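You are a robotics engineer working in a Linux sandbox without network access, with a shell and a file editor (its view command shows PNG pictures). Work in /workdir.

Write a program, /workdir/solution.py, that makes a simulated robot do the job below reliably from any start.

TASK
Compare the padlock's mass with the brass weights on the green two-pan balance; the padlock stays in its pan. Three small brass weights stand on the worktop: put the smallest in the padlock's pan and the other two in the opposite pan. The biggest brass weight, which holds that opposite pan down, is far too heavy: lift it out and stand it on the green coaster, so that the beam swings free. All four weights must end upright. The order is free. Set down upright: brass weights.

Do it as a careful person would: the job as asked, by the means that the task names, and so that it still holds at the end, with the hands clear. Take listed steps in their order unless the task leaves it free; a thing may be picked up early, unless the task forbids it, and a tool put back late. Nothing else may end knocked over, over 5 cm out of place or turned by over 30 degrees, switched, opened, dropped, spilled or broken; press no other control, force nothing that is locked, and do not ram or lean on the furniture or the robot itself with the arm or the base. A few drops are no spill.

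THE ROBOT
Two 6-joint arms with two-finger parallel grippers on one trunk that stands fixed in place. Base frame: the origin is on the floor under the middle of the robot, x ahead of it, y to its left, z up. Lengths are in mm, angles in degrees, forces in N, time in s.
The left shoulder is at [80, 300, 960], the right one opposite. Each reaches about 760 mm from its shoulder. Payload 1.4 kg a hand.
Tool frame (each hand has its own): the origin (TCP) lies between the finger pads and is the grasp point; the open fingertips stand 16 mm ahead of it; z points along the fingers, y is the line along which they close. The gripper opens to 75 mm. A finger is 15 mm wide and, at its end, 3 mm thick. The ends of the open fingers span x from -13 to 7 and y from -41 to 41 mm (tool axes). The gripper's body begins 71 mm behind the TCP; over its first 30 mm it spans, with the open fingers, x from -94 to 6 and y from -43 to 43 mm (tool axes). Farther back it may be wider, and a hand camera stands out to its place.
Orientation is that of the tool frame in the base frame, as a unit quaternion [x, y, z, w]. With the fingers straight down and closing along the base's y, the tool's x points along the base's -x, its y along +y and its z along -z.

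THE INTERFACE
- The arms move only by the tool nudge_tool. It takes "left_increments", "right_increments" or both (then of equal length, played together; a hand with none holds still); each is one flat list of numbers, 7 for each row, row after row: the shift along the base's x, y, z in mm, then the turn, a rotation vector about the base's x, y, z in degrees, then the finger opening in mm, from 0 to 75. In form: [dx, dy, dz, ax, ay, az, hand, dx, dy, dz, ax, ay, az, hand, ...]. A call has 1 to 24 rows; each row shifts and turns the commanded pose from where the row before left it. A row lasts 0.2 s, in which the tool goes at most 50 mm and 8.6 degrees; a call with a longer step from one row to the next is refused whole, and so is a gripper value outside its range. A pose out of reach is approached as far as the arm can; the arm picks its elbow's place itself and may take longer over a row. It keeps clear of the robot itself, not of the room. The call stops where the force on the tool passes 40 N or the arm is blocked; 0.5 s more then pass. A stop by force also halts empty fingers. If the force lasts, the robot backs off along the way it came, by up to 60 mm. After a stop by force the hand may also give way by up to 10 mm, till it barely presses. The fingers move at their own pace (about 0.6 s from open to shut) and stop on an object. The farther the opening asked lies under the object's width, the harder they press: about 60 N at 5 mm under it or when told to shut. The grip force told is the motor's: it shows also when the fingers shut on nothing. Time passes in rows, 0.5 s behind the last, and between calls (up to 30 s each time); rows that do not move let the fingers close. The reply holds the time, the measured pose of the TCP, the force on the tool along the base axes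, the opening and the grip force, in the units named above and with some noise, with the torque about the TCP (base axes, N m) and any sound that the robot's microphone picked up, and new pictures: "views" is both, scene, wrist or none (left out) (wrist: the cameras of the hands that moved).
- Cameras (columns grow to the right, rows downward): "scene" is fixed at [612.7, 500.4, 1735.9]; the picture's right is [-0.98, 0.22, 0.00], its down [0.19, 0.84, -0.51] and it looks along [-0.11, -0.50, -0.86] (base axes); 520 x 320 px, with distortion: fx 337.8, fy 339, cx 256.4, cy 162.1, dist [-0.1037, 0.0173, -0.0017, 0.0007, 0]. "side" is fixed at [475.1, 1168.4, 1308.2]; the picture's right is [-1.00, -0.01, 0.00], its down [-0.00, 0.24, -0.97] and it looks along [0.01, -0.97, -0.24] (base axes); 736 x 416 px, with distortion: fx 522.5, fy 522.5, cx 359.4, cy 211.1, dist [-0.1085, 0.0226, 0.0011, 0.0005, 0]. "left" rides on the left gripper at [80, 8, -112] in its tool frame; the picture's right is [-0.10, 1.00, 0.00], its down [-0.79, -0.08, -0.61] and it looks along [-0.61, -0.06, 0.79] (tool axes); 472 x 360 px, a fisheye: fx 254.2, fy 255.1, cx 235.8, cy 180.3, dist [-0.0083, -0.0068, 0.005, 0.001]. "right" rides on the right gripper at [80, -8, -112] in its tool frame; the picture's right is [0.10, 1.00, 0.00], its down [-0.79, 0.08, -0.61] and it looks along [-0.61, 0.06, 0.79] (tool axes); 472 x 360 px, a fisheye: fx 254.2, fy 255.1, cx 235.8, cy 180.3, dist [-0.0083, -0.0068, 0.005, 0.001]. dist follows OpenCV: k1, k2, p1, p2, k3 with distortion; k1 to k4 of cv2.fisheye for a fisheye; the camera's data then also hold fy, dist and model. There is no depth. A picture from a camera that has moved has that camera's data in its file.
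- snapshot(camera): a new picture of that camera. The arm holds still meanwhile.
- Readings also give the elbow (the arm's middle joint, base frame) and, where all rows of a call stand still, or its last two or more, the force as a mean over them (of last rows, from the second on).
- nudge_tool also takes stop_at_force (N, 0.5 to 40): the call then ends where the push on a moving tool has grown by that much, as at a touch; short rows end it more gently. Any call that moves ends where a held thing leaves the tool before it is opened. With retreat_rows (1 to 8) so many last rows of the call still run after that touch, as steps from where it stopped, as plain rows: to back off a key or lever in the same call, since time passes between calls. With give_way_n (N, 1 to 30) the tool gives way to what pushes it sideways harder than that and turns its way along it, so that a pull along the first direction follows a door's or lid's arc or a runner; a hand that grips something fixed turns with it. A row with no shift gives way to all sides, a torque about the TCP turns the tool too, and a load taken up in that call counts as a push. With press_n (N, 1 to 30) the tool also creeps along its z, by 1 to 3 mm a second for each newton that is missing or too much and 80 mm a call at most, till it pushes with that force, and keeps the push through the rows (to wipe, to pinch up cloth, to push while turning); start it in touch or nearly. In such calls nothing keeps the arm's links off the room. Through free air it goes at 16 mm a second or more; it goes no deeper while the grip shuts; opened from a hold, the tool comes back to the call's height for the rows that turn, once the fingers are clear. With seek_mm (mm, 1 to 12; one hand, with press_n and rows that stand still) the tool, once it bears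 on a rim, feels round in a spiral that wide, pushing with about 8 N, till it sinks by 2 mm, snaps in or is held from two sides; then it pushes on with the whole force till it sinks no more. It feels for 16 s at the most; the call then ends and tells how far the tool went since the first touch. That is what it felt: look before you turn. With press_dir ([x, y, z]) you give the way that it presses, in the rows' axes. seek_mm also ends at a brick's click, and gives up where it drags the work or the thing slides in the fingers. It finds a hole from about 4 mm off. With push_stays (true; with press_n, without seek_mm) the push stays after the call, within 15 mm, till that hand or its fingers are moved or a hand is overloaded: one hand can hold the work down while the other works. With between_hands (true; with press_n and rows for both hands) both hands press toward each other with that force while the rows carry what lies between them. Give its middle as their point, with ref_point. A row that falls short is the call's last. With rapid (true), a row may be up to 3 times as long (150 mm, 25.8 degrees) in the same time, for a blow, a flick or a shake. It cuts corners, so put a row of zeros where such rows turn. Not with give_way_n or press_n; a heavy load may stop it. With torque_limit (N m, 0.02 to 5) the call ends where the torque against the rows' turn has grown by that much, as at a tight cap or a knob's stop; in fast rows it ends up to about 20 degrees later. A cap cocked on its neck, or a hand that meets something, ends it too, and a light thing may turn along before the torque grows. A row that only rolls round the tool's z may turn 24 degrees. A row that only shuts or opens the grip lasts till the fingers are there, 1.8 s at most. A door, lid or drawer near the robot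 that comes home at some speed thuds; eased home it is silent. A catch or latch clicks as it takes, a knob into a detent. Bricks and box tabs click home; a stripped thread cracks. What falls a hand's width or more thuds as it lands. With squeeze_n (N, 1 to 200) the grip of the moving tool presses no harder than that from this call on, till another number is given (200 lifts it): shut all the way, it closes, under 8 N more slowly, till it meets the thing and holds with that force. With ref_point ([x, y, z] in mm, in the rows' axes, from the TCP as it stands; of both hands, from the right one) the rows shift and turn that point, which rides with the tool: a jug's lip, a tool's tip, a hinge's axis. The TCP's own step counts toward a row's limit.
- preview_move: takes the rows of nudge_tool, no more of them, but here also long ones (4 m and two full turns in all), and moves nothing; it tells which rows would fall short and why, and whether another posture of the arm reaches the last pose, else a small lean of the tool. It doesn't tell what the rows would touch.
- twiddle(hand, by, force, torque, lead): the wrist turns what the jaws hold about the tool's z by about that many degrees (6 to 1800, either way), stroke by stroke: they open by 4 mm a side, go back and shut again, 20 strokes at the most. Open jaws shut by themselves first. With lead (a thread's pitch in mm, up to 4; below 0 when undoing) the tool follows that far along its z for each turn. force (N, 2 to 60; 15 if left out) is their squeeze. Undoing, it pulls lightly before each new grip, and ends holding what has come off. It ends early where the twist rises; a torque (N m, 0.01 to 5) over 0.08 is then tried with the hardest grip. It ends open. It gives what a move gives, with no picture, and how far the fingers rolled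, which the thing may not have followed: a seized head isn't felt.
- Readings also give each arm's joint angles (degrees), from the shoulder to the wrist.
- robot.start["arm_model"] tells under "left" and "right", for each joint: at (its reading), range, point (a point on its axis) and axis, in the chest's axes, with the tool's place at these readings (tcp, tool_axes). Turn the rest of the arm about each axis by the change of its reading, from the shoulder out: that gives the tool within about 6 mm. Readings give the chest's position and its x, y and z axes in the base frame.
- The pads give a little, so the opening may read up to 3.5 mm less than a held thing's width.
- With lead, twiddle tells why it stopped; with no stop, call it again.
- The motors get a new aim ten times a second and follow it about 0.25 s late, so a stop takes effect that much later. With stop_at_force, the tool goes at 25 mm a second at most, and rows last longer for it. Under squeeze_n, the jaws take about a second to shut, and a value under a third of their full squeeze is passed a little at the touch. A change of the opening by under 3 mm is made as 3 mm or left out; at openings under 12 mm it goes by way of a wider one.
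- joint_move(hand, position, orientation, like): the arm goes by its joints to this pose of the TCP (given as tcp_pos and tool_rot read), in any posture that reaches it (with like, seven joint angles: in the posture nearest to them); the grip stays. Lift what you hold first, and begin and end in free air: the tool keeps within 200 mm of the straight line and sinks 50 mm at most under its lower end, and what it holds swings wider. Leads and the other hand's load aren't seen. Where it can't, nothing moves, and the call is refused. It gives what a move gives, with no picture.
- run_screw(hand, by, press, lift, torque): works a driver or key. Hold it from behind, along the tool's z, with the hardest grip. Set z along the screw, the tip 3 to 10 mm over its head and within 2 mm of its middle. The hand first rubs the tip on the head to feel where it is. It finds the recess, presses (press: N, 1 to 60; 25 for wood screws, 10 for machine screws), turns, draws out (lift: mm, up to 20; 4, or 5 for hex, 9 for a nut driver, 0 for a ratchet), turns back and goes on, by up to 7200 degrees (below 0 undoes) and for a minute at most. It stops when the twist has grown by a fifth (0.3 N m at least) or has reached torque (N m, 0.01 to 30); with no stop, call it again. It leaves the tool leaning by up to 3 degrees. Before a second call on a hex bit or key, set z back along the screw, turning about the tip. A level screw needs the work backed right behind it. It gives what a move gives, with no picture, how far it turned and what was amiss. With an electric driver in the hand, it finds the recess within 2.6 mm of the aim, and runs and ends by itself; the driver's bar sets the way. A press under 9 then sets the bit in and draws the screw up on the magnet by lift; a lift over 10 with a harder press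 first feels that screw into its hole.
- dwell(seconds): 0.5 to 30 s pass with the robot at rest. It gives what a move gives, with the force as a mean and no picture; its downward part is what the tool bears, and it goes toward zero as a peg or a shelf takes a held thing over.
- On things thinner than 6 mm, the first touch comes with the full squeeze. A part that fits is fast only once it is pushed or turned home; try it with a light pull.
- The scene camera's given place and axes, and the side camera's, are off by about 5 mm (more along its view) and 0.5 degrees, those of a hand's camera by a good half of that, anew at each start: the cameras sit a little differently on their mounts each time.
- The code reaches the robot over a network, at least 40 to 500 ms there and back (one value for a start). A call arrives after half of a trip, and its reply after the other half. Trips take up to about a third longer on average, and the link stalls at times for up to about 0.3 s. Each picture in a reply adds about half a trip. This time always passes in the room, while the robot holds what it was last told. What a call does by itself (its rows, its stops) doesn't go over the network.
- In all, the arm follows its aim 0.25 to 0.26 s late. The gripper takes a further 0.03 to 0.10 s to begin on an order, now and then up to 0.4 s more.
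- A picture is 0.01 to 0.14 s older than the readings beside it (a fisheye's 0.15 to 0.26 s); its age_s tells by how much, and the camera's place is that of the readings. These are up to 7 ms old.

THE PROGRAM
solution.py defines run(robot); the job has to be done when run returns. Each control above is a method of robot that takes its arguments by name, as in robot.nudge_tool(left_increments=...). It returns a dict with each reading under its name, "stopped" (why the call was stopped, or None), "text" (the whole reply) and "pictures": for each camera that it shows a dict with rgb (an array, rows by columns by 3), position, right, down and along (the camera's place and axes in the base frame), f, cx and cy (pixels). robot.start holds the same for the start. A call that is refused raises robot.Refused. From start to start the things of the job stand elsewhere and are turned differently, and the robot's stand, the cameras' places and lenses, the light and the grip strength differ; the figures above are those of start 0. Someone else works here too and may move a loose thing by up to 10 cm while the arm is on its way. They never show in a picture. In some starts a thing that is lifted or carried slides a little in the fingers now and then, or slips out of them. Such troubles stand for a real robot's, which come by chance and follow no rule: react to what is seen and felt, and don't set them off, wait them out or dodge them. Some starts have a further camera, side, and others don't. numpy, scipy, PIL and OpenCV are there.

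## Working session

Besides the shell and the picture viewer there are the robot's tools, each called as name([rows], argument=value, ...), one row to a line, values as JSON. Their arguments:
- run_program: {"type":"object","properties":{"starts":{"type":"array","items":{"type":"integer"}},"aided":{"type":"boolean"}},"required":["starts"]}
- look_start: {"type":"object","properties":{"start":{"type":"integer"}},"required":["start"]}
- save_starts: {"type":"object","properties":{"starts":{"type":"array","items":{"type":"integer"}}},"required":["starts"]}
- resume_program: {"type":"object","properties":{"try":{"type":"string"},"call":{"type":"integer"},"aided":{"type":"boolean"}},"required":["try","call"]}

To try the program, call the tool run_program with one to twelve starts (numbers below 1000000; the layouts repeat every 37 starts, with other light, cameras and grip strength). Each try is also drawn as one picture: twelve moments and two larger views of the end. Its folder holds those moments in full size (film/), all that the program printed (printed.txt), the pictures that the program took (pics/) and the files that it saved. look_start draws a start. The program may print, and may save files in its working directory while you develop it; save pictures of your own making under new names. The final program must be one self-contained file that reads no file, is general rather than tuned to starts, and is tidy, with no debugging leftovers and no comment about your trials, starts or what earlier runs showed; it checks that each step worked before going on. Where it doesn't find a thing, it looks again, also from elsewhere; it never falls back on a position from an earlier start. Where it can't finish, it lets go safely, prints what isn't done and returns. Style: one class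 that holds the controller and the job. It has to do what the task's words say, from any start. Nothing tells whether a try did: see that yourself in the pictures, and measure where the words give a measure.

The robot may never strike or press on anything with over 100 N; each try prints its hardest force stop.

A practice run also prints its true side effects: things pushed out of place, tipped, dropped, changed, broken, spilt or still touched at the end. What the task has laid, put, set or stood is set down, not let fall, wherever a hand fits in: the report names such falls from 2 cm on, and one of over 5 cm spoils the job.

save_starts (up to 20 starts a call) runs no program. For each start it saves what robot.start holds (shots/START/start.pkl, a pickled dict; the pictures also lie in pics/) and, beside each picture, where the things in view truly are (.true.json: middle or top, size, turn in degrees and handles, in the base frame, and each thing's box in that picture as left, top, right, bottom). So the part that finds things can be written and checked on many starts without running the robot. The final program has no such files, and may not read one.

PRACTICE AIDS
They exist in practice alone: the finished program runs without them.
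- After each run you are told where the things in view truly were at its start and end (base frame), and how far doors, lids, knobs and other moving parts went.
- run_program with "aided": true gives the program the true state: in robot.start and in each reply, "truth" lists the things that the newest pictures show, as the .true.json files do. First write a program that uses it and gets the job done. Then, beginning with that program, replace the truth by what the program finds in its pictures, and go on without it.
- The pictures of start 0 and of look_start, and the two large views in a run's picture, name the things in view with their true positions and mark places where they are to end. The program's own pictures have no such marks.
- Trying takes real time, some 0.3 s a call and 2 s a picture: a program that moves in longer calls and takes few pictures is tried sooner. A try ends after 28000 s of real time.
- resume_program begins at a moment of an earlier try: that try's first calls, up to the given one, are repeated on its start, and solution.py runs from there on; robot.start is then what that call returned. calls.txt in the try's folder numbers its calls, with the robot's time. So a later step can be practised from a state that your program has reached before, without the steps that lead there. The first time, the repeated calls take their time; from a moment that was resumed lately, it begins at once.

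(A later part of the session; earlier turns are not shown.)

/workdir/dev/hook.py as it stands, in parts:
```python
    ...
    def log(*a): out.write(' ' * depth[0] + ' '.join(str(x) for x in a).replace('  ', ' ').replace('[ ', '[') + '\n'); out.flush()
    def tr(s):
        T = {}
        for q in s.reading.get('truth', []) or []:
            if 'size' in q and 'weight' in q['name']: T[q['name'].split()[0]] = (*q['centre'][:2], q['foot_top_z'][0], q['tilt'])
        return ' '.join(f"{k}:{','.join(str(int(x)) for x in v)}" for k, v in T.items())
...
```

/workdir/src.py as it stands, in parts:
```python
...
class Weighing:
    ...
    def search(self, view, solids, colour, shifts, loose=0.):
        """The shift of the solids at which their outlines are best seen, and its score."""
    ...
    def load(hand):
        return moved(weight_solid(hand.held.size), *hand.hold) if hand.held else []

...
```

```bash
cd /workdir && cat dev/sd.py; python3 dev/sd.py 024_start70 12 100 | cut -c1-200
```

```text
import sys,pickle,numpy as np
sys.path.insert(0,'/workdir');from src import *
np.set_printoptions(precision=1,suppress=True,linewidth=190)
def chain(run):
    am,cp,S=pickle.load(open(f'/workdir/runs/{run}/sends.pkl','rb'))
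    st=pickle.load(open(f'/workdir/runs/{run}/log.pkl','rb'))[0]
    j=Weighing.__new__(Weighing);j.robot=Record(start=st);j.reading=st
    H={n:Record(name=n) for n in('left','right')};cmd={}
    for n in H: cmd[n]=j.read_pose(H[n])
    out=[]
    for N,name,steps,r,g,burden,lag,who in S:
        p,R=cmd[name]
        for s in steps: p=p+s[:3];R=turn(s[3:])@R
        j.reading=r;h=H[name];q=j.angles(h)
        if r['stopped']: p,R=j.read_pose(h)
        cmd[name]=p,R
        qa=j.inverse(h,p,R,q);J=j.forward(h,q)[2]
        out.append(Record(N=N,name=name,who=who,g=g,burden=burden,lag=lag,q=q,qa=qa,Jz=J[2],d=p-j.read_pose(h)[0],stopped=r['stopped'],p=j.read_pose(h)[0],steps=steps))
    return out
if __name__=='__main__':
    for o in chain(sys.argv[1]):
        if int(sys.argv[2])<=o.N<=int(sys.argv[3]): print(o.N,o.name[0],o.who,o.g,f'{o.burden:.1f}',o.p,'cmd-meas',o.d,'sum',o.steps.sum(0)[:3],'dq',None if o.qa is None else np.degrees(o.qa-o.q),'lag',np.degrees(o.lag),'STOP' if o.stopped else '')
12 r glance None 0.0 [ 462.7 -171.5 1074.8] cmd-meas [ 1.4  0.3 -1.9] sum [0. 0. 0.] dq [-0.2  0.8 -0.8  0.6 -0.5  0.3] lag [-0.1  0.6 -0.3  0.3 -0.2  0.2] 
13 r set_fingers None 0.0 [ 463.  -171.2 1074.3] cmd-meas [ 1.1 -0.  -1.4] sum [0. 0. 0.] dq [-0.2  0.3 -0.  -0.1 -0.4  0.3] lag [-0.1  0.6 -0.3  0.3 -0.2  0.2] 
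14 r glide None 0.0 [ 660.2 -102.  1081.5] cmd-meas [ 1.8  1.7 -1. ] sum [197.9  70.9   7.6] dq [ 0.2  0.4 -0.  -0.9  0.4 -0.3] lag [ 0.1  0.6 -0.3 -0.3  0.2 -0.2] 
15 r glance None 0.0 [ 660.2 -102.  1081.5] cmd-meas [ 1.8  1.7 -1. ] sum [0. 0. 0.] dq [ 0.2  0.4  0.  -0.9  0.3 -0.2] lag [ 0.1  0.6 -0.3 -0.3  0.2 -0.2] 
16 r glide None 0.0 [ 673.4 -100.3 1050.9] cmd-meas [ 2.  -2.  -7.9] sum [ 13.4  -2.  -37.5] dq [-0.2  0.6  0.6 -1.1 -0.  -0.2] lag [-0.1  0.6  0.3 -0.3  0.2 -0.2] 
17 r glance None 0.0 [ 673.4 -100.3 1050.7] cmd-meas [ 2.  -2.  -7.7] sum [0. 0. 0.] dq [-0.2  0.6  0.6 -1.  -0.  -0.2] lag [-0.1  0.6  0.3 -0.3  0.2 -0.2] 
18 r glide None 0.0 [ 685.3 -102.3 1024. ] cmd-meas [4.1 0.6 0.1] sum [ 14.    0.6 -18.9] dq [-0.1  0.8 -0.6 -1.1 -0.1 -0.2] lag [-0.1  0.6 -0.3 -0.3 -0.2 -0.2] 
19 r glance None 0.0 [ 685.3 -102.3 1024. ] cmd-meas [4.1 0.6 0.1] sum [0. 0. 0.] dq [-0.1  0.8 -0.6 -1.1 -0.1 -0.2] lag [-0.1  0.6 -0.3 -0.3 -0.2 -0.2] 
20 r glide None 0.0 [ 692.5 -100.9 1014.7] cmd-meas [ 3.9 -0.7 -0.4] sum [ 7.1  0.1 -9.8] dq [-0.1  0.8 -0.5 -1.1  0.2 -0.2] lag [-0.1  0.6 -0.3 -0.3  0.2 -0.2] 
21 r glance None 0.0 [ 692.5 -100.9 1014.8] cmd-meas [ 3.9 -0.7 -0.5] sum [0. 0. 0.] dq [-0.1  0.8 -0.5 -1.1  0.2 -0.2] lag [-0.1  0.6 -0.3 -0.3  0.2 -0.2] 
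22 r set_fingers None 0.0 [ 693.1 -101.4 1015.9] cmd-meas [ 3.3 -0.2 -1.6] sum [0. 0. 0.] dq [-0.1  0.8 -0.4 -0.9  0.1 -0.1] lag [-0.1  0.6 -0.3 -0.3  0.2 -0.2] 
23 r glide 500 4.9 [ 689.3 -102.5 1028.3] cmd-meas [0. 0. 0.] sum [  1.4   0.1 117.2] dq [0. 0. 0. 0. 0. 0.] lag [-0.1 -0.6 -0.3  0.3  0.2 -0.2] STOP
24 r glide 500 4.9 [ 689.2 -102.5 1027.9] cmd-meas [0.1 0.  0.4] sum [0. 0. 0.] dq [ 0.  -0.   0.  -0.1  0.  -0. ] lag [-0.1 -0.6 -0.3  0.3  0.2 -0.2] 
25 r glide 500 4.9 [ 511.4 -150.8 1081.1] cmd-meas [-2.1  0.5 29.9] sum [-180.   -47.8   82.7] dq [ 0.3 -2.4 -0.2 -2.3  0.6  0.2] lag [ 0.1 -0.6  0.3  0.3  0.2  0.2] 
26 r glance 500 4.9 [ 511.4 -150.8 1081. ] cmd-meas [-2.1  0.5 30. ] sum [0. 0. 0.] dq [ 0.3 -2.4 -0.3 -2.3  0.6  0.2] lag [ 0.1 -0.6  0.3  0.3  0.2  0.2] 
27 r glide 500 4.9 [ 519.6  233.7 1027.7] cmd-meas [-4.5  2.5 32.3] sum [  5.8 386.5 -51. ] dq [ 0.4 -2.1 -0.1 -1.7  0.4  1.3] lag [ 0.1  0.6 -0.3  0.3  0.2 -0.2] 
28 r glance 500 4.9 [ 519.6  233.7 1027.7] cmd-meas [-4.5  2.5 32.3] sum [0. 0. 0.] dq [ 0.5 -2.1 -0.2 -1.6  0.5  1.3] lag [ 0.1  0.6 -0.3  0.3  0.2 -0. ] 
29 r glide 500 4.9 [537.4 242.1 979.4] cmd-meas [ 1.   2.9 37.3] sum [ 23.3   8.8 -43.3] dq [ 0.  -1.8 -0.8 -2.2  0.1  1.1] lag [-0.1  0.6 -0.3 -0.3 -0.2 -0.2] 
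30 r glance 500 4.9 [537.5 242.1 979.5] cmd-meas [ 0.9  2.9 37.2] sum [0. 0. 0.] dq [ 0.  -1.9 -0.6 -2.3 -0.   1.2] lag [-0.1  0.6 -0.3 -0.3 -0.2 -0.2] 
31 r glide 500 4.9 [556.1 250.3 956. ] cmd-meas [ 1.   2.1 34.2] sum [ 18.7   7.3 -26.5] dq [-0.1 -2.2 -0.2 -1.4 -0.3  1.7] lag [-0.1  0.6 -0.3  0.3 -0.2  0.2] 
32 r glide 500 4.9 [557.6 251.5 950.1] cmd-meas [ 0.2  0.4 23.5] sum [  0.7  -0.5 -16.7] dq [-0.1 -2.1  1.  -1.3 -0.   1.4] lag [-0.1  0.6  0.3 -0.3 -0.2  0.2] 
33 r glide 500 0.0 [557.  252.7 946.2] cmd-meas [ -3.7  -5.9 -41.7] sum [ -4.5  -5.1 -69.1] dq [-0.1  2.9 -2.2  6.3 -0.1  1.2] lag [-0.1  0.6  0.3 -0.3 -0.2  0.2] 
34 r lower 500 0.0 [558.2 252.7 945.6] cmd-meas [ -4.9  -5.9 -44.1] sum [ 0.  0. -3.] dq [-0.1  2.7 -1.9  6.8 -0.4  1.1] lag [-0.1  0.6  0.3 -0.3 -0.2  0.2] 
35 r lower 500 0.0 [558.4 252.7 945.2] cmd-meas [ -5.1  -5.9 -46.7] sum [ 0.  0. -3.] dq [-0.1  2.9 -1.8  6.7 -0.3  1.4] lag [-0.1  0.6  0.3 -0.3 -0.2  0.2] 
36 r lower 500 0.0 [558.7 252.6 944.3] cmd-meas [ -5.4  -5.8 -48.8] sum [ 0.  0. -3.] dq [-0.1  3.  -1.5  6.3 -0.3  1.4] lag [-0.1  0.6  0.3 -0.3 -0.2  0.2] 
37 r set_fingers None 0.0 [558.8 252.6 943.9] cmd-meas [ -5.5  -5.8 -48.4] sum [0. 0. 0.] dq [-0.   3.  -1.6  6.4 -0.2  1.4] lag [-0.1  0.6  0.3 -0.3 -0.2  0.2] 
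38 r glide None 0.0 [557.4 249.7 940. ] cmd-meas [ -3.8  -2.8 -17. ] sum [ 0.3  0.1 27.5] dq [ 0.   1.1 -2.   5.4  0.1  1.4] lag [-0.1 -0.6 -0.3  0.3  0.1  0.2] 
39 r glide None 0.0 [558.9 253.2 956.7] cmd-meas [ -5.2  -1.4 -18.6] sum [ 0.1  5.  15.2] dq [ 0.2  0.9 -1.4  5.1 -0.   1.1] lag [ 0.1 -0.5 -0.3 -0.3 -0.2 -0.2] 
40 r glide None 0.0 [542.  243.4 978.7] cmd-meas [-7.3 -0.6 -9.7] sum [-19.1  -9.   30.9] dq [ 0.4  0.1 -1.4  5.6  0.4  1.9] lag [ 0.1 -0.6  0.3  0.3  0.2  0.2] 
41 r glide None 0.0 [ 542.1  246.6 1004.4] cmd-meas [ -7.6  -0.4 -13.7] sum [-0.1  3.3 21.7] dq [ 0.4 -0.2 -0.1  4.5  0.   1.6] lag [ 0.1 -0.6 -0.3  0.3  0.2  0.2] 
42 r glance None 0.0 [ 542.   246.7 1004. ] cmd-meas [ -7.5  -0.5 -13.3] sum [0. 0. 0.] dq [ 0.3 -0.2 -0.1  4.7 -0.1  1.7] lag [ 0.1 -0.6 -0.3  0.3  0.2  0.2] 
43 r glide None 0.0 [ 367.8 -345.5 1066.9] cmd-meas [ -5.3  -2.  -22. ] sum [-172.1 -593.7   54.2] dq [-0.3  2.2  1.5  1.2  0.  -1.8] lag [-0.1  0.6 -0.3  0.3 -0.2 -0.2] 
44 l set_fingers None 0.0 [ 370.3  352.  1049.4] cmd-meas [-0.7  0.6  1.2] sum [0. 0. 0.] dq [-0.4 -0.5  0.3 -0.3 -0.6 -0.2] lag [-0.1 -0.6  0.3 -0.3 -0.2 -0.2] 
45 l glide None 0.0 [499.4 100.4 992.1] cmd-meas [ 1. -3.  2.] sum [ 130.8 -255.2  -56.5] dq [-0.  -0.1  0.4 -1.3 -1.  -0.4] lag [ 0.1  0.6 -0.3 -0.3 -0.2 -0.2] 
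46 l glance None 0.0 [499.4 100.3 992.1] cmd-meas [ 1.  -2.9  2. ] sum [0. 0. 0.] dq [-0.1 -0.1  0.4 -1.3 -1.1 -0.4] lag [ 0.1  0.6  0.3 -0.3 -0.2 -0.2] 
47 l glide None 0.0 [530.8  80.1 959. ] cmd-meas [ 2.  -4.   2.3] sum [ 32.3 -21.3 -32.8] dq [ 0.1  0.2 -0.  -1.2 -0.6 -0.2] lag [ 0.1  0.6 -0.3 -0.3 -0.2 -0.2] 
48 l glance None 0.0 [530.8  80.1 959. ] cmd-meas [ 2.  -4.   2.3] sum [0. 0. 0.] dq [ 0.1  0.2 -0.  -1.2 -0.6 -0.2] lag [ 0.1  0.6 -0.3 -0.3 -0.2 -0.2] 
49 l glide None 0.0 [534.   77.6 935.5] cmd-meas [-1.4 -0.7 -4.1] sum [ -0.2   0.8 -30. ] dq [ 0.1  0.2  0.9 -1.1 -0.1  0.1] lag [ 0.1  0.6  0.3 -0.3  0.2  0.2] 
50 l glance None 0.0 [534.   77.6 935.5] cmd-meas [-1.4 -0.7 -4.1] sum [0. 0. 0.] dq [ 0.1  0.2  0.9 -1.1 -0.1  0.1] lag [ 0.1  0.6  0.3 -0.3  0.2  0.2] 
51 l glide None 0.0 [536.3  76.  925.1] cmd-meas [-0.9  0.2 -5.4] sum [  2.8  -0.7 -11.6] dq [ 0.   0.3  1.  -1.5 -0.  -0.3] lag [ 0.1  0.6  0.3 -0.3  0.2 -0.2] 
52 l glance None 0.0 [536.2  76.  925. ] cmd-meas [-0.8  0.2 -5.3] sum [0. 0. 0.] dq [ 0.   0.3  1.  -1.5 -0.1 -0.3] lag [ 0.1  0.6  0.3 -0.3  0.2 -0.2] 
53 l trim None 0.0 [535.2  77.9 922.9] cmd-meas [-3.6  2.5 -3.2] sum [-3.8  4.3 -0. ] dq [-0.1 -0.4  1.1 -0.3 -0.2 -0.1] lag [-0.   0.2  0.3  0.2  0.1  0. ] 
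54 l trim None 0.0 [534.9  78.3 923.6] cmd-meas [-5.1  2.7 -0.3] sum [-1.8  0.6  3.5] dq [-0.1 -0.9  1.   0.4 -0.3 -0.1] lag [-0.  -0.2  0.2  0.2  0.1  0. ] 
55 l trim None 0.0 [532.2  79.1 923.4] cmd-meas [-4.9  2.2  0.6] sum [-2.5  0.3  0.7] dq [-0.1 -1.   0.9  0.5 -0.3 -0.1] lag [-0.  -0.4  0.2  0.2  0.   0. ] 
56 l glance None 0.0 [532.2  79.1 923.4] cmd-meas [-4.9  2.2  0.6] sum [0. 0. 0.] dq [-0.1 -1.   0.9  0.5 -0.3 -0.1] lag [-0.  -0.4  0.2  0.2  0.   0. ] 
57 l set_fingers None 0.0 [533.   80.6 923.2] cmd-meas [-5.7  0.7  0.8] sum [0. 0. 0.] dq [-0.1 -1.   1.1  0.3 -0.8  0. ] lag [-0.  -0.4  0.2  0.2  0.   0. ] 
58 l glide 20 0.2 [529.2  82.  928.7] cmd-meas [ 1.3 -2.1 12.6] sum [ 3.2 -1.4 17.3] dq [-0.1 -1.2 -0.  -0.5 -0.8 -0.1] lag [-0.  -0.6 -0.3  0.3  0.   0. ] 
59 l glide 20 0.2 [523.2  85.3 972.4] cmd-meas [ 0.3 -1.1 11.4] sum [-7.   4.3 42.5] dq [-0.1 -1.3  0.3 -0.8 -0.6 -0.1] lag [-0.1 -0.6 -0.3  0.3 -0.2 -0.2] 
60 l glance 20 0.2 [523.2  85.3 972.5] cmd-meas [ 0.3 -1.1 11.3] sum [0. 0. 0.] dq [-0.1 -1.2  0.2 -0.6 -0.6 -0.1] lag [-0.1 -0.6 -0.3  0.3 -0.2 -0.2] 
61 l glide 20 0.2 [ 609.8  106.9 1085.5] cmd-meas [ 1.8  2.5 -0.8] sum [ 88.2  25.2 100.9] dq [-0.2 -0.3  0.9 -1.1  0.3  0.3] lag [-0.1  0.6 -0.3  0.3  0.2  0.2] 
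62 l glance 20 0.2 [ 609.8  107.  1085.5] cmd-meas [ 1.8  2.4 -0.8] sum [0. 0. 0.] dq [-0.2 -0.3  0.9 -1.   0.3  0.3] lag [-0.1  0.6 -0.3  0.3  0.2  0.2] 
63 l glide 20 0.2 [ 631.6  111.6 1042.5] cmd-meas [ 1.8  1.2 -7.5] sum [ 21.8   3.4 -49.7] dq [-0.2  0.2  1.3 -1.4 -0.3 -0.2] lag [-0.1  0.6  0.3 -0.3 -0.2 -0.2] 
64 l glance 20 0.2 [ 631.6  111.7 1042.4] cmd-meas [ 1.8  1.1 -7.4] sum [0. 0. 0.] dq [-0.2  0.2  1.3 -1.4 -0.3 -0.2] lag [-0.1  0.6  0.3 -0.3 -0.2 -0.2] 
65 l glide 20 0.2 [ 647.   108.6 1007.5] cmd-meas [4.2 1.4 0.9] sum [ 17.7  -2.8 -26.6] dq [-0.3 -0.3  1.3 -2.5 -0.2 -0.2] lag [-0.1  0.6 -0.1 -0.3  0.2 -0.2] 
66 l trim 20 0.2 [ 649.8  107.5 1009.6] cmd-meas [2.4 1.5 4.1] sum [ 1.  -1.   5.3] dq [-0.2 -0.6  1.  -1.7 -0.1 -0.1] lag [-0.1  0.4 -0.3 -0.2  0.1  0. ] 
67 l glide 20 0.2 [ 648.9  108.5 1003.9] cmd-meas [-0.4  1.5  8.2] sum [-3.7  0.9 -1.6] dq [-0.3 -1.5  1.8 -1.8 -0.5  0.1] lag [-0.1 -0.6  0.3 -0.3 -0.2  0.2] 
68 l glide 20 0.0 [ 648.9  108.4 1003.7] cmd-meas [-1.   1.7  6.4] sum [-0.6  0.2 -2. ] dq [-0.3 -1.2  1.2 -0.9 -0.6  0. ] lag [-0.1 -0.6  0.3 -0.3 -0.2  0.2] 
69 l lower 20 0.0 [ 649.8  108.5 1003.4] cmd-meas [-1.9  1.6  3.7] sum [ 0.  0. -3.] dq [-0.2 -1.4  2.  -1.5 -0.5  0. ] lag [-0.1 -0.6  0.3 -0.3 -0.2  0.1] 
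70 l lower 20 0.0 [ 650.6  108.2 1003.4] cmd-meas [-2.7  1.9  0.7] sum [ 0.  0. -3.] dq [-0.2 -1.2  1.9 -1.1 -0.5 -0. ] lag [-0.1 -0.6  0.3 -0.3 -0.2  0.1] 
71 l set_fingers None 0.0 [ 650.3  108.1 1003.2] cmd-meas [-2.4  2.   0.9] sum [0. 0. 0.] dq [-0.2 -1.2  2.  -1.2 -0.4  0. ] lag [-0.1 -0.6  0.3 -0.3 -0.2  0.1] 
72 l glide None 0.0 [ 648.4  108.8 1008. ] cmd-meas [-0.3  1.4  8.3] sum [ 0.3  0.1 12.2] dq [-0.2 -1.   0.5 -0.5 -0.1  0.1] lag [-0.  -0.4 -0.3  0.3  0.1  0.2] 
73 l glide None 0.0 [ 630.4  110.7 1042.2] cmd-meas [-2.5  0.  14.2] sum [-20.2   0.5  40.1] dq [ 0.1 -1.6  0.5 -0.4 -0.1  0. ] lag [ 0.1 -0.6 -0.3  0.3  0.2  0.2] 
74 l glance None 0.0 [ 630.4  110.6 1042.3] cmd-meas [-2.5  0.1 14.1] sum [0. 0. 0.] dq [ 0.1 -1.6  0.5 -0.4 -0.1  0. ] lag [ 0.1 -0.6 -0.3  0.3  0.2  0.2] 
75 l glide None 0.0 [ 367.4  351.7 1065.1] cmd-meas [-4.   0.7 -0.4] sum [-264.5  241.7    8.4] dq [-0.7 -0.6  0.4  0.4 -0.9 -0.5] lag [-0.1 -0.6  0.3  0.3 -0.2 -0.2] 
76 l glide None 0.0 [ 368.5  352.8 1056.1] cmd-meas [-1.   0.6 -3.1] sum [  4.1   1.  -11.7] dq [-0.5 -0.2  0.9 -0.5 -0.7 -0.1] lag [-0.1  0.6  0.3 -0.3 -0.1  0.2] 
77 r set_fingers None 0.0 [ 367.9 -346.  1067.9] cmd-meas [ -5.4  -1.5 -23. ] sum [0. 0. 0.] dq [-0.3  2.   1.9  0.8 -0.  -1.6] lag [-0.1  0.6 -0.3  0.3 -0.2 -0.2] 
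78 r glide None 0.0 [ 569.8 -232.7 1019.1] cmd-meas [ -2.4   2.2 -24.1] sum [204.9 117.  -49.8] dq [ 0.3  2.9 -1.1  2.5 -0.2 -1.5] lag [ 0.1  0.6 -0.3 -0.3 -0.2 -0.2] 
79 r glance None 0.0 [ 569.8 -232.6 1019.2] cmd-meas [ -2.4   2.1 -24.2] sum [0. 0. 0.] dq [ 0.3  2.9 -1.1  2.5 -0.2 -1.5] lag [ 0.1  0.6 -0.3 -0.3 -0.2 -0.2] 
80 r glide None 0.0 [ 595.  -224.3  963.3] cmd-meas [ -5.3  -0.1 -29.7] sum [ 22.3   6.2 -61.4] dq [ 0.3  3.4 -1.3  3.   0.4 -1.2] lag [ 0.1  0.6  0.3 -0.3  0.2 -0.2] 
81 r glance None 0.0 [ 595.  -224.2  963.2] cmd-meas [ -5.3  -0.2 -29.6] sum [0. 0. 0.] dq [ 0.3  3.4 -1.3  3.   0.4 -1.2] lag [ 0.1  0.6  0.3 -0.3  0.2 -0.2] 
82 r glide None 0.0 [ 607.2 -224.3  939.7] cmd-meas [ -2.7  -2.  -24.1] sum [ 14.9  -2.  -18. ] dq [ 0.   3.  -1.4  2.2  0.5 -0.9] lag [-0.1  0.6 -0.3 -0.3  0.2  0.2] 
83 r glance None 0.0 [ 607.2 -224.3  939.8] cmd-meas [ -2.7  -2.  -24.2] sum [0. 0. 0.] dq [ 0.   3.  -1.4  2.2  0.5 -0.9] lag [-0.1  0.6 -0.3 -0.3  0.2  0.2] 
84 r glide None 0.0 [ 613.7 -224.5  931.3] cmd-meas [ -5.9  -3.  -31.6] sum [  3.2  -1.2 -15.9] dq [-0.   3.6 -1.6  3.2  0.4 -1.3] lag [-0.1  0.6  0.3 -0.3  0.2 -0.2] 
85 r glance None 0.0 [ 613.7 -224.5  931.3] cmd-meas [ -5.9  -3.  -31.6] sum [0. 0. 0.] dq [-0.   3.6 -1.6  3.2  0.4 -1.3] lag [-0.1  0.6  0.3 -0.3  0.1 -0.2] 
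86 r trim None 0.0 [ 614.3 -225.2  926. ] cmd-meas [ -6.2  -3.6 -30.3] sum [ 0.4 -1.2 -4. ] dq [-0.   3.4 -1.5  3.1  0.6 -1.2] lag [-0.1  0.6  0.3 -0.2  0.1  0. ] 
87 r eases_off None 0.0 [ 618.3 -223.6  944.9] cmd-meas [ -5.8  -2.6 -27.7] sum [ 4.4  2.5 21.6] dq [ 0.1  3.2 -1.6  3.4  0.6 -1.1] lag [-0.1  0.6  0.3 -0.2  0.1  0. ] 
88 r glance None 0.0 [ 618.3 -223.6  944.9] cmd-meas [ -5.8  -2.6 -27.7] sum [0. 0. 0.] dq [ 0.1  3.2 -1.6  3.4  0.6 -1.1] lag [-0.1  0.6  0.3 -0.2  0.1  0. ] 
89 r trim None 0.0 [ 616.4 -224.1  940.6] cmd-meas [ -6.6  -2.5 -29.7] sum [-2.7 -0.4 -6.4] dq [ 0.   3.3 -1.4  3.3  0.5 -1. ] lag [-0.1  0.6  0.3  0.1  0.1  0. ] 
90 r eases_off None 0.0 [ 619.  -223.1  959.4] cmd-meas [ -4.5  -1.8 -27.6] sum [ 4.6  1.8 21. ] dq [ 0.2  3.5 -2.1  3.7  0.7 -0.9] lag [-0.1  0.6  0.3  0.1  0.1  0. ] 
91 r glance None 0.0 [ 619.1 -223.1  959.4] cmd-meas [ -4.6  -1.8 -27.6] sum [0. 0. 0.] dq [ 0.2  3.4 -2.1  3.7  0.7 -0.9] lag [-0.1  0.6  0.3  0.1  0.1  0. ] 
92 r glide None 0.0 [ 587.9 -226.9 1028.1] cmd-meas [ -7.4  -1.5 -12.2] sum [-34.   -3.5  84.1] dq [ 0.3  0.8 -0.3  2.7  0.7 -1. ] lag [-0.  -0.6 -0.3  0.3  0.2  0. ] 
93 r set_fingers None 0.0 [ 588.  -226.9 1028.4] cmd-meas [ -7.5  -1.5 -12.5] sum [0. 0. 0.] dq [ 0.3  0.8 -0.2  2.7  0.7 -1. ] lag [-0.  -0.6 -0.3  0.3  0.2 -0.1] 
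94 r glide None 0.0 [ 572.8 -228.8 1008.2] cmd-meas [ -6.9  -1.1 -17.7] sum [-14.6  -1.5 -25.4] dq [ 0.1  1.2  0.2  2.2  0.1 -0.9] lag [-0.1 -0.6  0.3 -0.3 -0.2  0.2] 
95 r glance None 0.0 [ 572.7 -228.8 1008.2] cmd-meas [ -6.8  -1.1 -17.7] sum [0. 0. 0.] dq [ 0.1  1.3  0.1  2.2  0.1 -0.9] lag [-0.1 -0.6  0.3 -0.3 -0.2  0.2] 
96 r glide None 0.0 [ 592.8 -224.7  967.9] cmd-meas [ -5.3   0.7 -30.7] sum [ 21.7   5.9 -53.3] dq [ 0.4  3.6 -1.5  3.3  0.3 -1.2] lag [ 0.1  0.6  0.3 -0.3 -0.2 -0.1] 
97 r glance None 0.0 [ 592.7 -224.7  967.8] cmd-meas [ -5.2   0.7 -30.6] sum [0. 0. 0.] dq [ 0.4  3.6 -1.6  3.4  0.3 -1.2] lag [ 0.1  0.6  0.3 -0.3 -0.2 -0.1] 
98 r glide None 0.0 [ 607.6 -223.1  940.7] cmd-meas [ -3.    0.1 -26.4] sum [ 17.    1.  -22.9] dq [ 0.2  3.5 -2.   3.   0.3 -1.2] lag [ 0.1  0.6 -0.3 -0.3  0.2 -0. ] 
99 r glance None 0.0 [ 607.7 -223.1  940.8] cmd-meas [ -3.1   0.1 -26.5] sum [0. 0. 0.] dq [ 0.2  3.5 -2.   2.9  0.3 -1.2] lag [ 0.1  0.6 -0.3 -0.3  0.2 -0.1] 
100 r glide None 0.0 [ 612.2 -223.4  927.5] cmd-meas [ -5.2  -1.5 -30. ] sum [  2.5  -1.9 -16.7] dq [-0.1  3.5 -1.5  2.8 -0.3 -1.2] lag [-0.1  0.6  0.3 -0.3 -0.2 -0.2] 
```

```bash
cd /workdir && sed -n 86,135p runs/024_start59/log.txt | cut -c1-230; echo ...; sed -n 365,390p runs/024_start59/log.txt | cut -c1-230
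```

```text
 move [509.1 -134.5 968.7]
  #41 79s glide r 8 [508.8 -134.8 967.7] w 59.2 f [-0. -0. -2.] 
 glance #42 r T 20:605,72,900,0 100:690,-229,900,0 50:599,-22,900,0 500:533,-119,900,0
 track True [0.57] 500 [533.9 -124.1] shz-6.8
plan 500 left t44 az-42 sl0.5 m11.8 coaster bal[685.1 -6.4 -0. -16. ]
approach left 500
 move [370. -350. 1050.]
  #43 84s glide r 16 [370.4 -348. 1051.3] w 59.2 f [-2. 2. -3.] 
 #44 86s set_fingers l 2 [368.3 350. 1049.9] w 67.0 f [2. 0. 2.] 
 move [504.9 -98.2 1006.6]
  #45 91s glide l 23 [506.1 -98.1 1008.3] w 67.0 f [-6. 5. -3.] 
 glance #46 l T 20:605,72,900,0 100:690,-229,900,0 50:599,-22,900,0 500:549,-60,900,0
 look #46 l False 0.36/2 sh[-1.9 -2.9 -3.3] sk[-0.3 3.9 1.4] sw-16.0
 track False [0.05] 500 [546.9 -110.1] shz-3.3
 !! approach RuntimeError('the 500 g weight is not where it was')
survey 500
 move [480. 160. 1110.]
  #47 96s glide l 16 [478.5 160.3 1105. ] w 67.0 f [4. -2. 1.] 
 glance #48 l T 20:605,72,900,0 100:690,-229,900,0 50:599,-22,900,0 500:549,-60,900,0
 look #48 l True 0.65/6 sh[-1. -3.5 -8.7] sk[-0.  3.9 1.5] sw-15.6
 move [465. 180. 1070.]
  #49 100s glide l 8 [462.8 180.1 1069.9] w 67.0 f [-5. 2. -4.] 
 glance #50 l T 20:605,72,900,0 100:690,-229,900,0 50:599,-22,900,0 500:549,-60,900,0
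 look #50 l True 0.66/1 sh[-2.4 -2.6 -3. ] sk[-0.3 3.7 1.3] sw-15.6
 scan_worktop [0.95, 1.0, 0.84, 0.99, 0.9] 500:worktop[551. -67.3] 20:worktop[606.9 66.2] 100:worktop[691.5 -233.7] 50:worktop[600.7 -28.5] c[564.9 238.6]
 scan_worktop [1.0, 1.0, 0.81, 0.86, 0.97] 500:worktop[551.1 -66.8] 20:worktop[607.  66.6] 100:worktop[691.2 -233.7] 50:worktop[600.9 -28.2] c[564.8 238.3]
plan 500 left t52 az-37 sl0.5 m11.8 coaster bal[685.1 -6.4 -0. -15.6]
approach left 500
 #51 102s set_fingers l 2 [461.5 181. 1075.7] w 67.0 f [-4. 1. -4.] 
 move [518.2 -42.3 1005.5]
  #52 106s glide l 15 [518.3 -42. 1006.3] w 67.0 f [-4. 2. -0.] 
 glance #53 l T 20:605,72,900,0 100:690,-229,900,0 50:599,-22,900,0 500:549,-60,900,0
 look #53 l False 0.3/2 sh[-2.4 -2.6 -3. ] sk[-0.3 3.7 1.3] sw-15.6
 track False [0.63] 500 [555.1 -80.8] shz-3.0
 !! approach RuntimeError('the 500 g weight is not where it was')
survey 500
 move [480. 160. 1110.]
  #54 110s glide l 14 [480.1 159.7 1108.7] w 67.0 f [-1. 1. -2.] 
 glance #55 l T 20:605,72,900,0 100:690,-229,900,0 50:599,-22,900,0 500:549,-60,900,0
 look #55 l True 0.64/6 sh[-0.4 -2.3 -9.3] sk[0.1 3.9 1.5] sw-15.9
 move [465. 180. 1070.]
  #56 114s glide l 8 [465.6 179.6 1071. ] w 67.0 f [-4. 1. -4.] 
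 glance #57 l T 20:605,72,900,0 100:690,-229,900,0 50:599,-22,900,0 500:549,-60,900,0
 look #57 l True 0.65/1 sh[-1.8 -1.9 -3.9] sk[-0.2 3.8 1.4] sw-15.9
 scan_worktop [0.85, 1.0, 0.79, 0.82, 0.96] 500:worktop[550.9 -66.8] 20:worktop[606.9 66.8] 100:worktop[691.5 -234.2] 50:worktop[600.7 -28.2] c[565.9 238.8]
 scan_worktop [1.0, 1.0, 0.84, 0.96, 0.95] 500:worktop[551. -66.6] 20:worktop[607.7 66.4] 100:worktop[691.2 -234.3] 50:worktop[600.9 -28.2] c[565.4 238.3]
plan 500 left t40 az-37 sl0.5 m11.8 coaster bal[685.1 -6.4 -0. -15.9]
approach left 500
 #58 117s set_fingers l 2 [464.3 180. 1076.4] w 67.0 f [-3. 1. -3.] 
 move [520.7 -43.9 1007.1]
...
 move [607.7 -117.5 1067.3]
  #167 313s glide r 10 [606.9 -116.9 1070.1] w 19.0 f [-5. -1. -3.] 
 glance #168 r T 20:658,107,980,0 100:692,-119,1012,0 50:608,-109,1050,4 500:563,243,905,0
 look #168 r True 0.58/1 sh[1. -7. -3.7] sk[0.9 1.8 -2.6] sw-15.9
 measure_hold [0.76] [9.7 0.3 14.8] up49.2
 move [653.5 -113.1 1040.2]
  #169 316s glide r 11 [654.9 -113.5 1041. ] w 19.0 f [-10. -4. -5.] 
 trim [653.5 -113.1 1039.2]
 lower [653.5 -113.1 1029.2]
  #170 318s glide r 7 [653.7 -111.6 1027.2] w 19.0 f [4. 2. 1.] 
 #171 320s set_fingers r 2 [654. -111.5 1027.5] w 35.0 f [6. 1. 1.] 
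 move [654. -111.5 1037.5]
  #172 321s glide r 5 [654.7 -111.6 1046.9] w 35.0 f [-7. -4. -3.] 
  #173 323s glide r 5 [654.2 -111.5 1024.1] w 35.0 f [-14. -5. -6.] 
  #174 325s glide r 6 [653.3 -110.2 1057.3] w 35.0 f [-1. -1. 0.] 
  !! move RuntimeError("the right hand doesn't get where it is sent")
 !! put RuntimeError("the right hand doesn't get where it is sent")
move [569.6 -118.1 1127.3]
 #175 328s glide r 16 [572.1 -116.5 1114.1] w 35.0 f [5. 2. 2.] 
 #176 330s glide r 4 [568.2 -119.2 1127.2] w 35.0 f [1. 0. -2.] 
move [370. -350. 1050.]
 #177 334s glide r 18 [369.3 -350.2 1054. ] w 35.0 f [0. 0. 1.] 
```

```bash
cd /workdir && cat dev/lk.py; python3 dev/sd.py 024_start59 158 176 | cut -c1-200; python3 dev/lk.py 024_start59 3 1 None 46 53 60
```

```text
"""lk.py RUN cols scale crop call... : montage of looks with the noted models drawn"""
import sys,glob,pickle,numpy as np,cv2
sys.path.insert(0,'/workdir');sys.path.insert(0,'/workdir/dev');from src import *;from mont import mont
np.set_printoptions(precision=1,suppress=True,linewidth=170)
def load(run):
    return pickle.load(open(glob.glob(f'/workdir/runs/{run}/log.pkl')[-1],'rb'))
def state(D,n):
    import copy
    start,L=D;_,name,rep,vs=[l for l in L if l[0]==n][0]
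    j=Weighing.__new__(Weighing);vars(j).update(copy.deepcopy(vs));j.robot=Record(start=start);j.reading=rep;j.send=lambda *a,**k:None
    return j,[h for h in j.hands if h.name==name][0]
def pic(j,v,sols,S,box=None):
    im=cv2.resize(np.clip(v.rgb[:,:,::-1],0,255).astype(np.uint8),None,fx=S,fy=S,interpolation=cv2.INTER_CUBIC)
    for sol in sols:
        for p in j.trace(v,[sol],j.outline(v,[sol],3))[1]: cv2.circle(im,tuple(((p+.5)*S).astype(int)),1,(0,255,0),-1)
    im=im[::-1,::-1]
    if box: im=im[int(box[1]*S):int(box[3]*S),int(box[0]*S):int(box[2]*S)]
    return im.copy()
if __name__=='__main__':
    D=load(sys.argv[1]);S=float(sys.argv[3]);box=eval(sys.argv[4]);ims=[]
    for n in map(int,sys.argv[5:]):
        j,h=state(D,n);v=j.look(h,False)
        sols=j.balance_solids(j.balance)+[moved(weight_solid(w.size),j.foot(w)) for w in j.weights if w.on not in(None,'hand')]
        if h.held: sols.append(moved(j.load(h),v.origin,v.axes))
        im=pic(j,v,sols,S,box);cv2.putText(im,str(n),(5,18),0,.6,(0,255,255),1);ims.append(im)
    cv2.imwrite('/workdir/dev/m.png',mont(ims,int(sys.argv[2])))
158 r glance None 0.0 [598.  -21.1 923.3] cmd-meas [ 0.2 -1.  -7.8] sum [0. 0. 0.] dq [-0.1  0.8 -0.1 -0.   0.1  0. ] lag [-0.1  0.6 -0.2 -0.2 -0.1  0. ] 
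159 r set_fingers None 0.0 [597.6 -19.7 922.1] cmd-meas [ 0.6 -2.4 -6.6] sum [0. 0. 0.] dq [-0.1  0.5  0.4 -0.5  0.3 -0.2] lag [-0.1  0.6 -0.2 -0.2 -0.1  0. ] 
160 r glide 50 0.5 [595.5 -21.5 924.5] cmd-meas [ 4.   0.1 16.2] sum [ 1.3  0.7 25.2] dq [-0.2 -1.1 -0.5 -0.3 -0.1  0. ] lag [-0.1 -0.6 -0.3  0.3 -0.1  0. ] 
161 r glide 50 0.5 [597.5 -20.6 931.8] cmd-meas [ 4.1  0.8 16.6] sum [2.  1.6 7.7] dq [-0.1 -1.1 -0.5 -0.6 -0.1  0.3] lag [-0.1 -0.6 -0.3  0.3 -0.2  0.2] 
162 r glide 50 0.5 [581.9 -27.4 969.4] cmd-meas [-0.9  0.5 11.9] sum [-20.6  -7.1  33. ] dq [ 0.1 -1.2 -0.2  0.3  0.1  0.4] lag [ 0.1 -0.6  0.3  0.3 -0.1  0.2] 
163 r glance 50 0.5 [581.9 -27.4 969.5] cmd-meas [-0.9  0.5 11.8] sum [0. 0. 0.] dq [ 0.1 -1.2 -0.1  0.2  0.1  0.4] lag [ 0.1 -0.6  0.3  0.3 -0.   0.2] 
164 r glide 50 0.5 [ 514.1  -61.5 1115.1] cmd-meas [-1.7 -0.5 14.3] sum [-68.6 -35.1 148.1] dq [ 0.1 -0.9 -1.   0.2  0.3  0.3] lag [ 0.1 -0.6 -0.3  0.3  0.2  0.2] 
165 r glide 50 0.5 [ 551.9 -111.9 1115.6] cmd-meas [ 5.6 -0.1  4.7] sum [ 45.1 -50.   -9.2] dq [-0.1  0.5 -0.9 -0.9  0.6  0.6] lag [-0.1  0.6 -0.3 -0.2  0.2  0.2] 
166 r glance 50 0.5 [ 551.9 -111.9 1115.6] cmd-meas [ 5.6 -0.1  4.7] sum [0. 0. 0.] dq [-0.1  0.7 -1.4 -0.5  0.6  0.5] lag [-0.1  0.6 -0.3 -0.3  0.2  0.2] 
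167 r glide 50 0.5 [ 607.2 -109.8 1072.2] cmd-meas [ 6.  -0.1  1.7] sum [ 55.7   2.  -46.3] dq [-0.3  0.7 -0.7 -1.  -0.2 -0.2] lag [-0.1  0.6 -0.3 -0.3 -0.2 -0.2] 
168 r glance 50 0.5 [ 607.2 -109.8 1072.2] cmd-meas [ 6.  -0.1  1.7] sum [0. 0. 0.] dq [-0.3  0.7 -0.7 -1.  -0.2 -0.2] lag [-0.1  0.6 -0.3 -0.3 -0.2 -0.2] 
169 r glide 50 0.5 [ 653.9 -106.5 1044.7] cmd-meas [ 2.8 -0.6 -0.8] sum [ 43.5   2.8 -30.1] dq [-0.2  0.6 -0.6 -0.2 -0.2 -0.1] lag [-0.1  0.6 -0.3  0.3 -0.2 -0.2] 
170 r glide 50 0.5 [ 652.7 -104.6 1030.9] cmd-meas [ 0.7  1.  10.6] sum [-3.3  3.5 -2.4] dq [ 0.  -0.7 -0.3 -0.5 -0.1  0.2] lag [ 0.1 -0.6  0.3 -0.3 -0.2  0.1] 
171 r set_fingers None 0.0 [ 653.  -104.5 1031.2] cmd-meas [ 0.4  0.9 10.3] sum [0. 0. 0.] dq [ 0.  -0.4 -1.   0.2  0.   0.2] lag [ 0.1 -0.6  0.3 -0.3 -0.1  0. ] 
172 r glide None 0.0 [ 653.7 -104.6 1050.6] cmd-meas [ 0.8  0.7 -7.3] sum [ 1.  -0.3  1.8] dq [ 0.   1.  -0.7  0.6  0.   0.3] lag [ 0.1  0.6 -0.3  0.3  0.1  0.1] 
173 r glide None 0.0 [ 653.2 -104.5 1027.8] cmd-meas [1.3 0.6 2.7] sum [ -0.   -0.1 -12.8] dq [ 0.1  0.5 -1.4  0.5  0.2  0. ] lag [-0.   0.6  0.3 -0.3 -0.2  0. ] 
174 r glide None 0.0 [ 652.3 -103.2 1061. ] cmd-meas [-0.6  0.4 -2.1] sum [-2.8  1.1 28.4] dq [ 0.2 -0.4  1.2 -0.6  0.5 -0.2] lag [ 0.1 -0.6 -0.3  0.3  0.2 -0.2] 
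175 r glide None 0.0 [ 571.1 -109.5 1117.8] cmd-meas [-4.3 -1.7  5.5] sum [-84.9  -8.4  64.4] dq [ 0.1 -1.3  0.9 -0.   0.4  0.1] lag [ 0.1 -0.6  0.3  0.3  0.2  0.2] 
176 r glide None 0.0 [ 567.2 -112.2 1130.9] cmd-meas [-1.7 -2.  10.3] sum [-1.2 -3.  17.9] dq [-0.1 -0.9 -0.3 -0.1 -0.  -0.5] lag [-0.1 -0.6 -0.3  0.3 -0.  -0.2] 
```

View /workdir/dev/m.png

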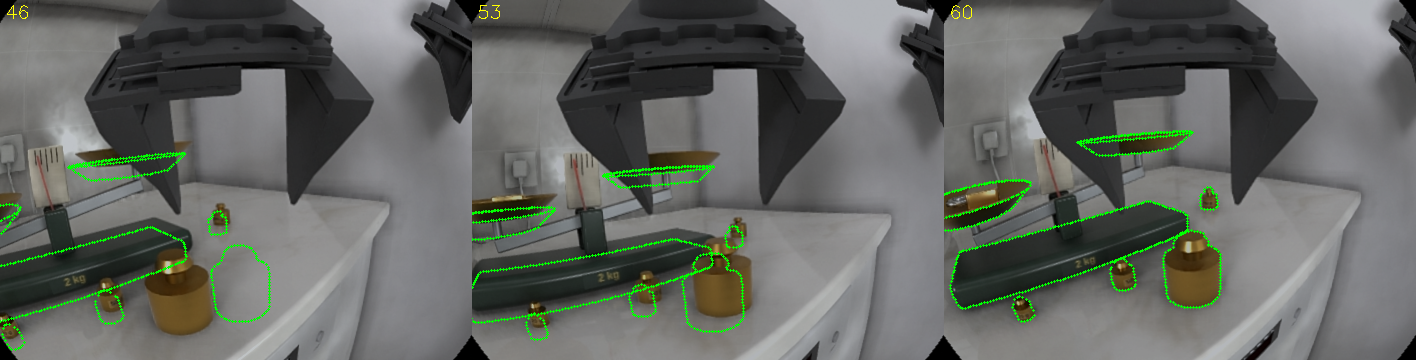

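```bash
cd /workdir && sed -n 216,256p runs/024_start172/log.txt | cut -c1-200; echo; sed -n 250,276p runs/024_start135/log.txt | cut -c1-200; python3 -c "
import pickle;s=pickle.load(open('shots/24/start.pkl','rb'));print(s['arm_model']['right']['range'])"; ls runs/024_start172/film runs/024_start172/pics | head -40
```

```text
plan 50 right t52 az52 sl0.5 m1.6 right pan bal[686.2 -5.8 -0. -15.9]
approach right 50
 #102 216s set_fingers r 2 [673.4 -134.2 1087.5] w 43.8 f [1. 0. -2.] 
 move [517. -176.4 1087.5]
  #103 219s glide r 11 [516. -177.4 1090.7] w 43.8 f [4. 1. 2.] 
 move [632.9 -213.5 998.3]
  #104 222s glide r 13 [632.2 -213.7 999.2] w 43.8 f [-8. 1. -3.] 
 glance #105 r T 20:661,105,980,0 100:695,-121,1012,0 50:661,-170,900,0 500:551,254,905,0
 look #105 r True 0.37/1 sh[1.1 -7.3 -4.4] sk[1.2 0.9 -0.3] sw-15.9
 scan_worktop [0.7, 0.87] 500:coaster[557.2 223.5] 20:left pan[663.9 100.4] 100:right pan[701.9 -127.2] 50:worktop[663.1 -180.9] c[549.1 244.9]
 track True [0.68] 50 [664.5 -179.1] shz-3.1
 move [648.2 -199.4 956.3]
  #106 226s glide r 8 [649.6 -199.5 957.5] w 43.8 f [-4. -0. 0.] 
 glance #107 r T 20:661,105,980,0 100:695,-121,1012,0 50:661,-170,900,0 500:551,254,905,0
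 track True [0.65] 50 [663.5 -175. ] shz-3.4
 move [654.8 -186.  932.3]
  #108 229s glide r 5 [652. -186.2 931.4] w 43.8 f [-1. -1. 1.] 
 glance #109 r T 20:661,105,980,0 100:695,-121,1012,0 50:661,-170,900,0 500:551,254,905,0
 track True [0.62] 50 [663.9 -173.2] shz-2.9
 move [658.9 -179.4 920.3]
  #110 232s glide r 5 [655.1 -185.3 925.3] w 44.0 f [-8. -4. 1.] 
  #111 233s glide r 4 [655.9 -185.6 917.4] w 43.8 f [-10. -6.  3.] 
 glance #112 r T 20:661,106,994,0 100:696,-122,998,0 50:661,-170,900,0 500:551,254,905,0
 track True [0.56] 50 [663.1 -174.2] shz-3.2
 trim [658.8 -179.6 918.3]
  #113 236s trim r 3 [660.4 -185.  916.5] w 43.8 f [-12. -5.  3.] 
  #114 238s eases_off r 4 [661.1 -186.1 917. ] w 43.6 f [6. -2. 4.] 
  EASED [6.3 18.8 -8.5]
 glance #115 r T 20:661,107,996,0 100:698,-121,996,0 50:661,-170,900,0 500:551,254,905,0
 track True [0.62] 50 [664.7 -170.9] shz-3.1
 trim [660.3 -176.4 918.3]
  #116 240s trim r 3 [661.5 -185.4 917.2] w 43.8 f [2. -4. 2.] 
  #117 242s trim r 3 [661.6 -184.5 917. ] w 43.6 f [-7. -5. -0.] 
  #118 243s eases_off r 4 [661.7 -186.1 917.5] w 43.6 f [-14. -2. -2.] 
  EASED [-0.1 19.8 -1.8]
 glance #119 r T 20:661,107,995,0 100:698,-121,997,0 50:661,-170,900,0 500:551,254,905,0
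 track True [0.54] 50 [664.2 -171.1] shz-3.5
 !! approach RuntimeError("the fingers don't get round the 50 g weight")
move [640.1 -213.4 987.5]
 #120 248s glide r 12 [640.4 -204.6 986.1] w 43.8 f [0. 1. -2.] 
 #121 249s glide r 4 [639.5 -212.8 989.1] w 43.8 f [7. 0. 1.] 

 move [655.3 -174.3 920.3]
  #120 219s glide r 5 [651.4 -179.2 920.2] w 43.7 f [-3. -4. 2.] 
 glance #121 r T 20:658,108,992,0 100:695,-120,1000,0 50:661,-170,900,0 500:547,256,905,0
 track True [0.56] 50 [659.2 -169. ] shz-3.7
 trim [654.9 -174.5 918.3]
  #122 221s trim r 3 [651.9 -179.1 916.4] w 43.7 f [-7. -5. 2.] 
  #123 222s trim r 3 [655.3 -178.8 916.1] w 43.7 f [-1. -6. 4.] 
  #124 223s trim r 3 [655.3 -178.4 916.2] w 43.7 f [-13. -7. -2.] 
  #125 225s eases_off r 4 [657.5 -179.2 916.9] w 43.7 f [8. -4. 4.] 
  EASED [5.8 19.1 -0.5]
 glance #126 r T 20:659,108,997,0 100:697,-119,995,0 50:661,-170,900,0 500:547,256,905,0
 track True [0.56] 50 [658.2 -169.9] shz-4.7
 trim [653.9 -175.4 918.3]
  #127 227s trim r 3 [657.1 -178.6 916.4] w 43.5 f [1. -2. 0.] 
  #128 228s trim r 3 [655.9 -176.5 917.6] w 43.5 f [4. -3. 1.] 
  #129 229s trim r 3 [653.3 -173.2 918.8] w 43.7 f [-2. -2. -1.] 
  #130 230s trim r 3 [653. -173. 918.] w 43.7 f [2. -2. -1.] 
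 glance #131 r T 20:659,108,992,0 100:697,-119,1000,0 50:661,-170,900,0 500:547,256,905,0
 track True [0.64] 50 [658.3 -170.1] shz-5.2
lift right 50
 #132 232s set_fingers r 2 [651.8 -171.2 919. ] w 19.1 f [-0. -2. 0.] 
 move [651.8 -171.2 929. ]
  #133 234s glide r 6 [651.2 -168.9 930.5] w 19.1 f [-3. -0. -1.] 
 #134 237s glide r 9 [640.4 -180.9 960.4] w 0.0 f [-1. 0. -0.] stopped in row 9 (right hand): the held thing left the tool; the commanded pose is now the measured one 
 !! lift RuntimeError('the 50 g weight slipped out')
move [618.8 -208.5 1030.4]
 #135 240s glide r 12 [619.6 -208.6 1020.7] w 0.0 f [-5. 1. -3.] 
[[-148.0, 173.0], [-88.0, 118.0], [0.0, 0.0], [2.0, 175.0], [-88.0, 88.0], [2.0, 178.0], [-118.0, 118.0]]
runs/024_start172/film:
00_0s.png
01_24s.png
02_47s.png
03_71s.png
04_96s.png
05_123s.png
06_148s.png
07_184s.png
08_232s.png
09_287s.png
10_356s.png
11_432s.png

runs/024_start172/pics:
000_left.json
000_left.png
000_right.json
000_right.png
000_scene.json
000_scene.png
000_side.json
000_side.png
007_left.json
007_left.png
009_left.json
009_left.png
014_right.json
014_right.png
016_right.json
016_right.png
021_right.json
021_right.png
023_right.json
023_right.png
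026_right.json
026_right.png
028_right.json
028_right.png
035_right.json
```

```bash
cd /workdir && cat > dev/slips.py <<'EOF'
import glob,re,sys
for f in sorted(glob.glob('/workdir/runs/*/log.txt')):
    if len(sys.argv)>1 and f.split('/')[3][:3]<sys.argv[1]: continue
    L=open(f).read().splitlines()
    for i,l in enumerate(L):
        m=re.search(r'!! (lift|put).*the (\d+) g weight slipped',l)
        if m:
            g=m[2]
            def T(rng):
                for k in rng:
                    q=re.search(r'glance.* '+g+r':([-\d,]+)',L[k])
                    if q: return q[1]
            st=[x for x in L[:i] if re.match(r' *plan',x)][-1]
            last=[x for x in L[:i] if re.match(r' *#\d',x)]
            pos=lambda x:re.search(r'\[.*?\] w \S+',x)[0]
            grip=[x for x in last if 'set_fingers' in x][-1]
            print(f.split('/')[3],g,' '.join(st.split()[2:6]),'| grip',pos(grip),'| stop',pos(last[-1]),'| from',T(range(i,0,-1)),'to',T(range(i,len(L))))
EOF
python3 dev/slips.py; grep -n squeeze -r dev/*.py | head
```

```text
019_start53 100 right t56 az4 sl0.5 | grip [560.3 -268.3 919.7] w 25.0 | stop [533.4 -269.9 1020.8] w 0.0 | from 553,-276,946,0 to 543,-229,900,0
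021_start68 100 right t56 az-7 sl0.5 | grip [540.1 -364.9 919.8] w 24.8 | stop [563.3 -319.1 1016. ] w 0.0 | from 520,-349,946,0 to 555,-317,900,0
021_start68 100 right t56 az-3 sl0.5 | grip [560.6 -331.8 920.7] w 24.5 | stop [545.2 -329.2 977.7] w 0.0 | from 555,-317,900,0 to 566,-373,891,125
022_start68 100 right t52 az51 sl0.5 | grip [583.4 -275.2 920.2] w 24.8 | stop [569.1 -276.1 976.3] w 0.0 | from 578,-258,900,0 to NoneTraceback (most recent call last):
  File "/workdir/dev/slips.py", line 13, in <module>
    st=[x for x in L[:i] if re.match(r' *plan',x)][-1]
       ~~~~~~~~~~~~~~~~~~~~~~~~~~~~~~~~~~~~~~~~~~~^^^^
IndexError: list index out of range
```

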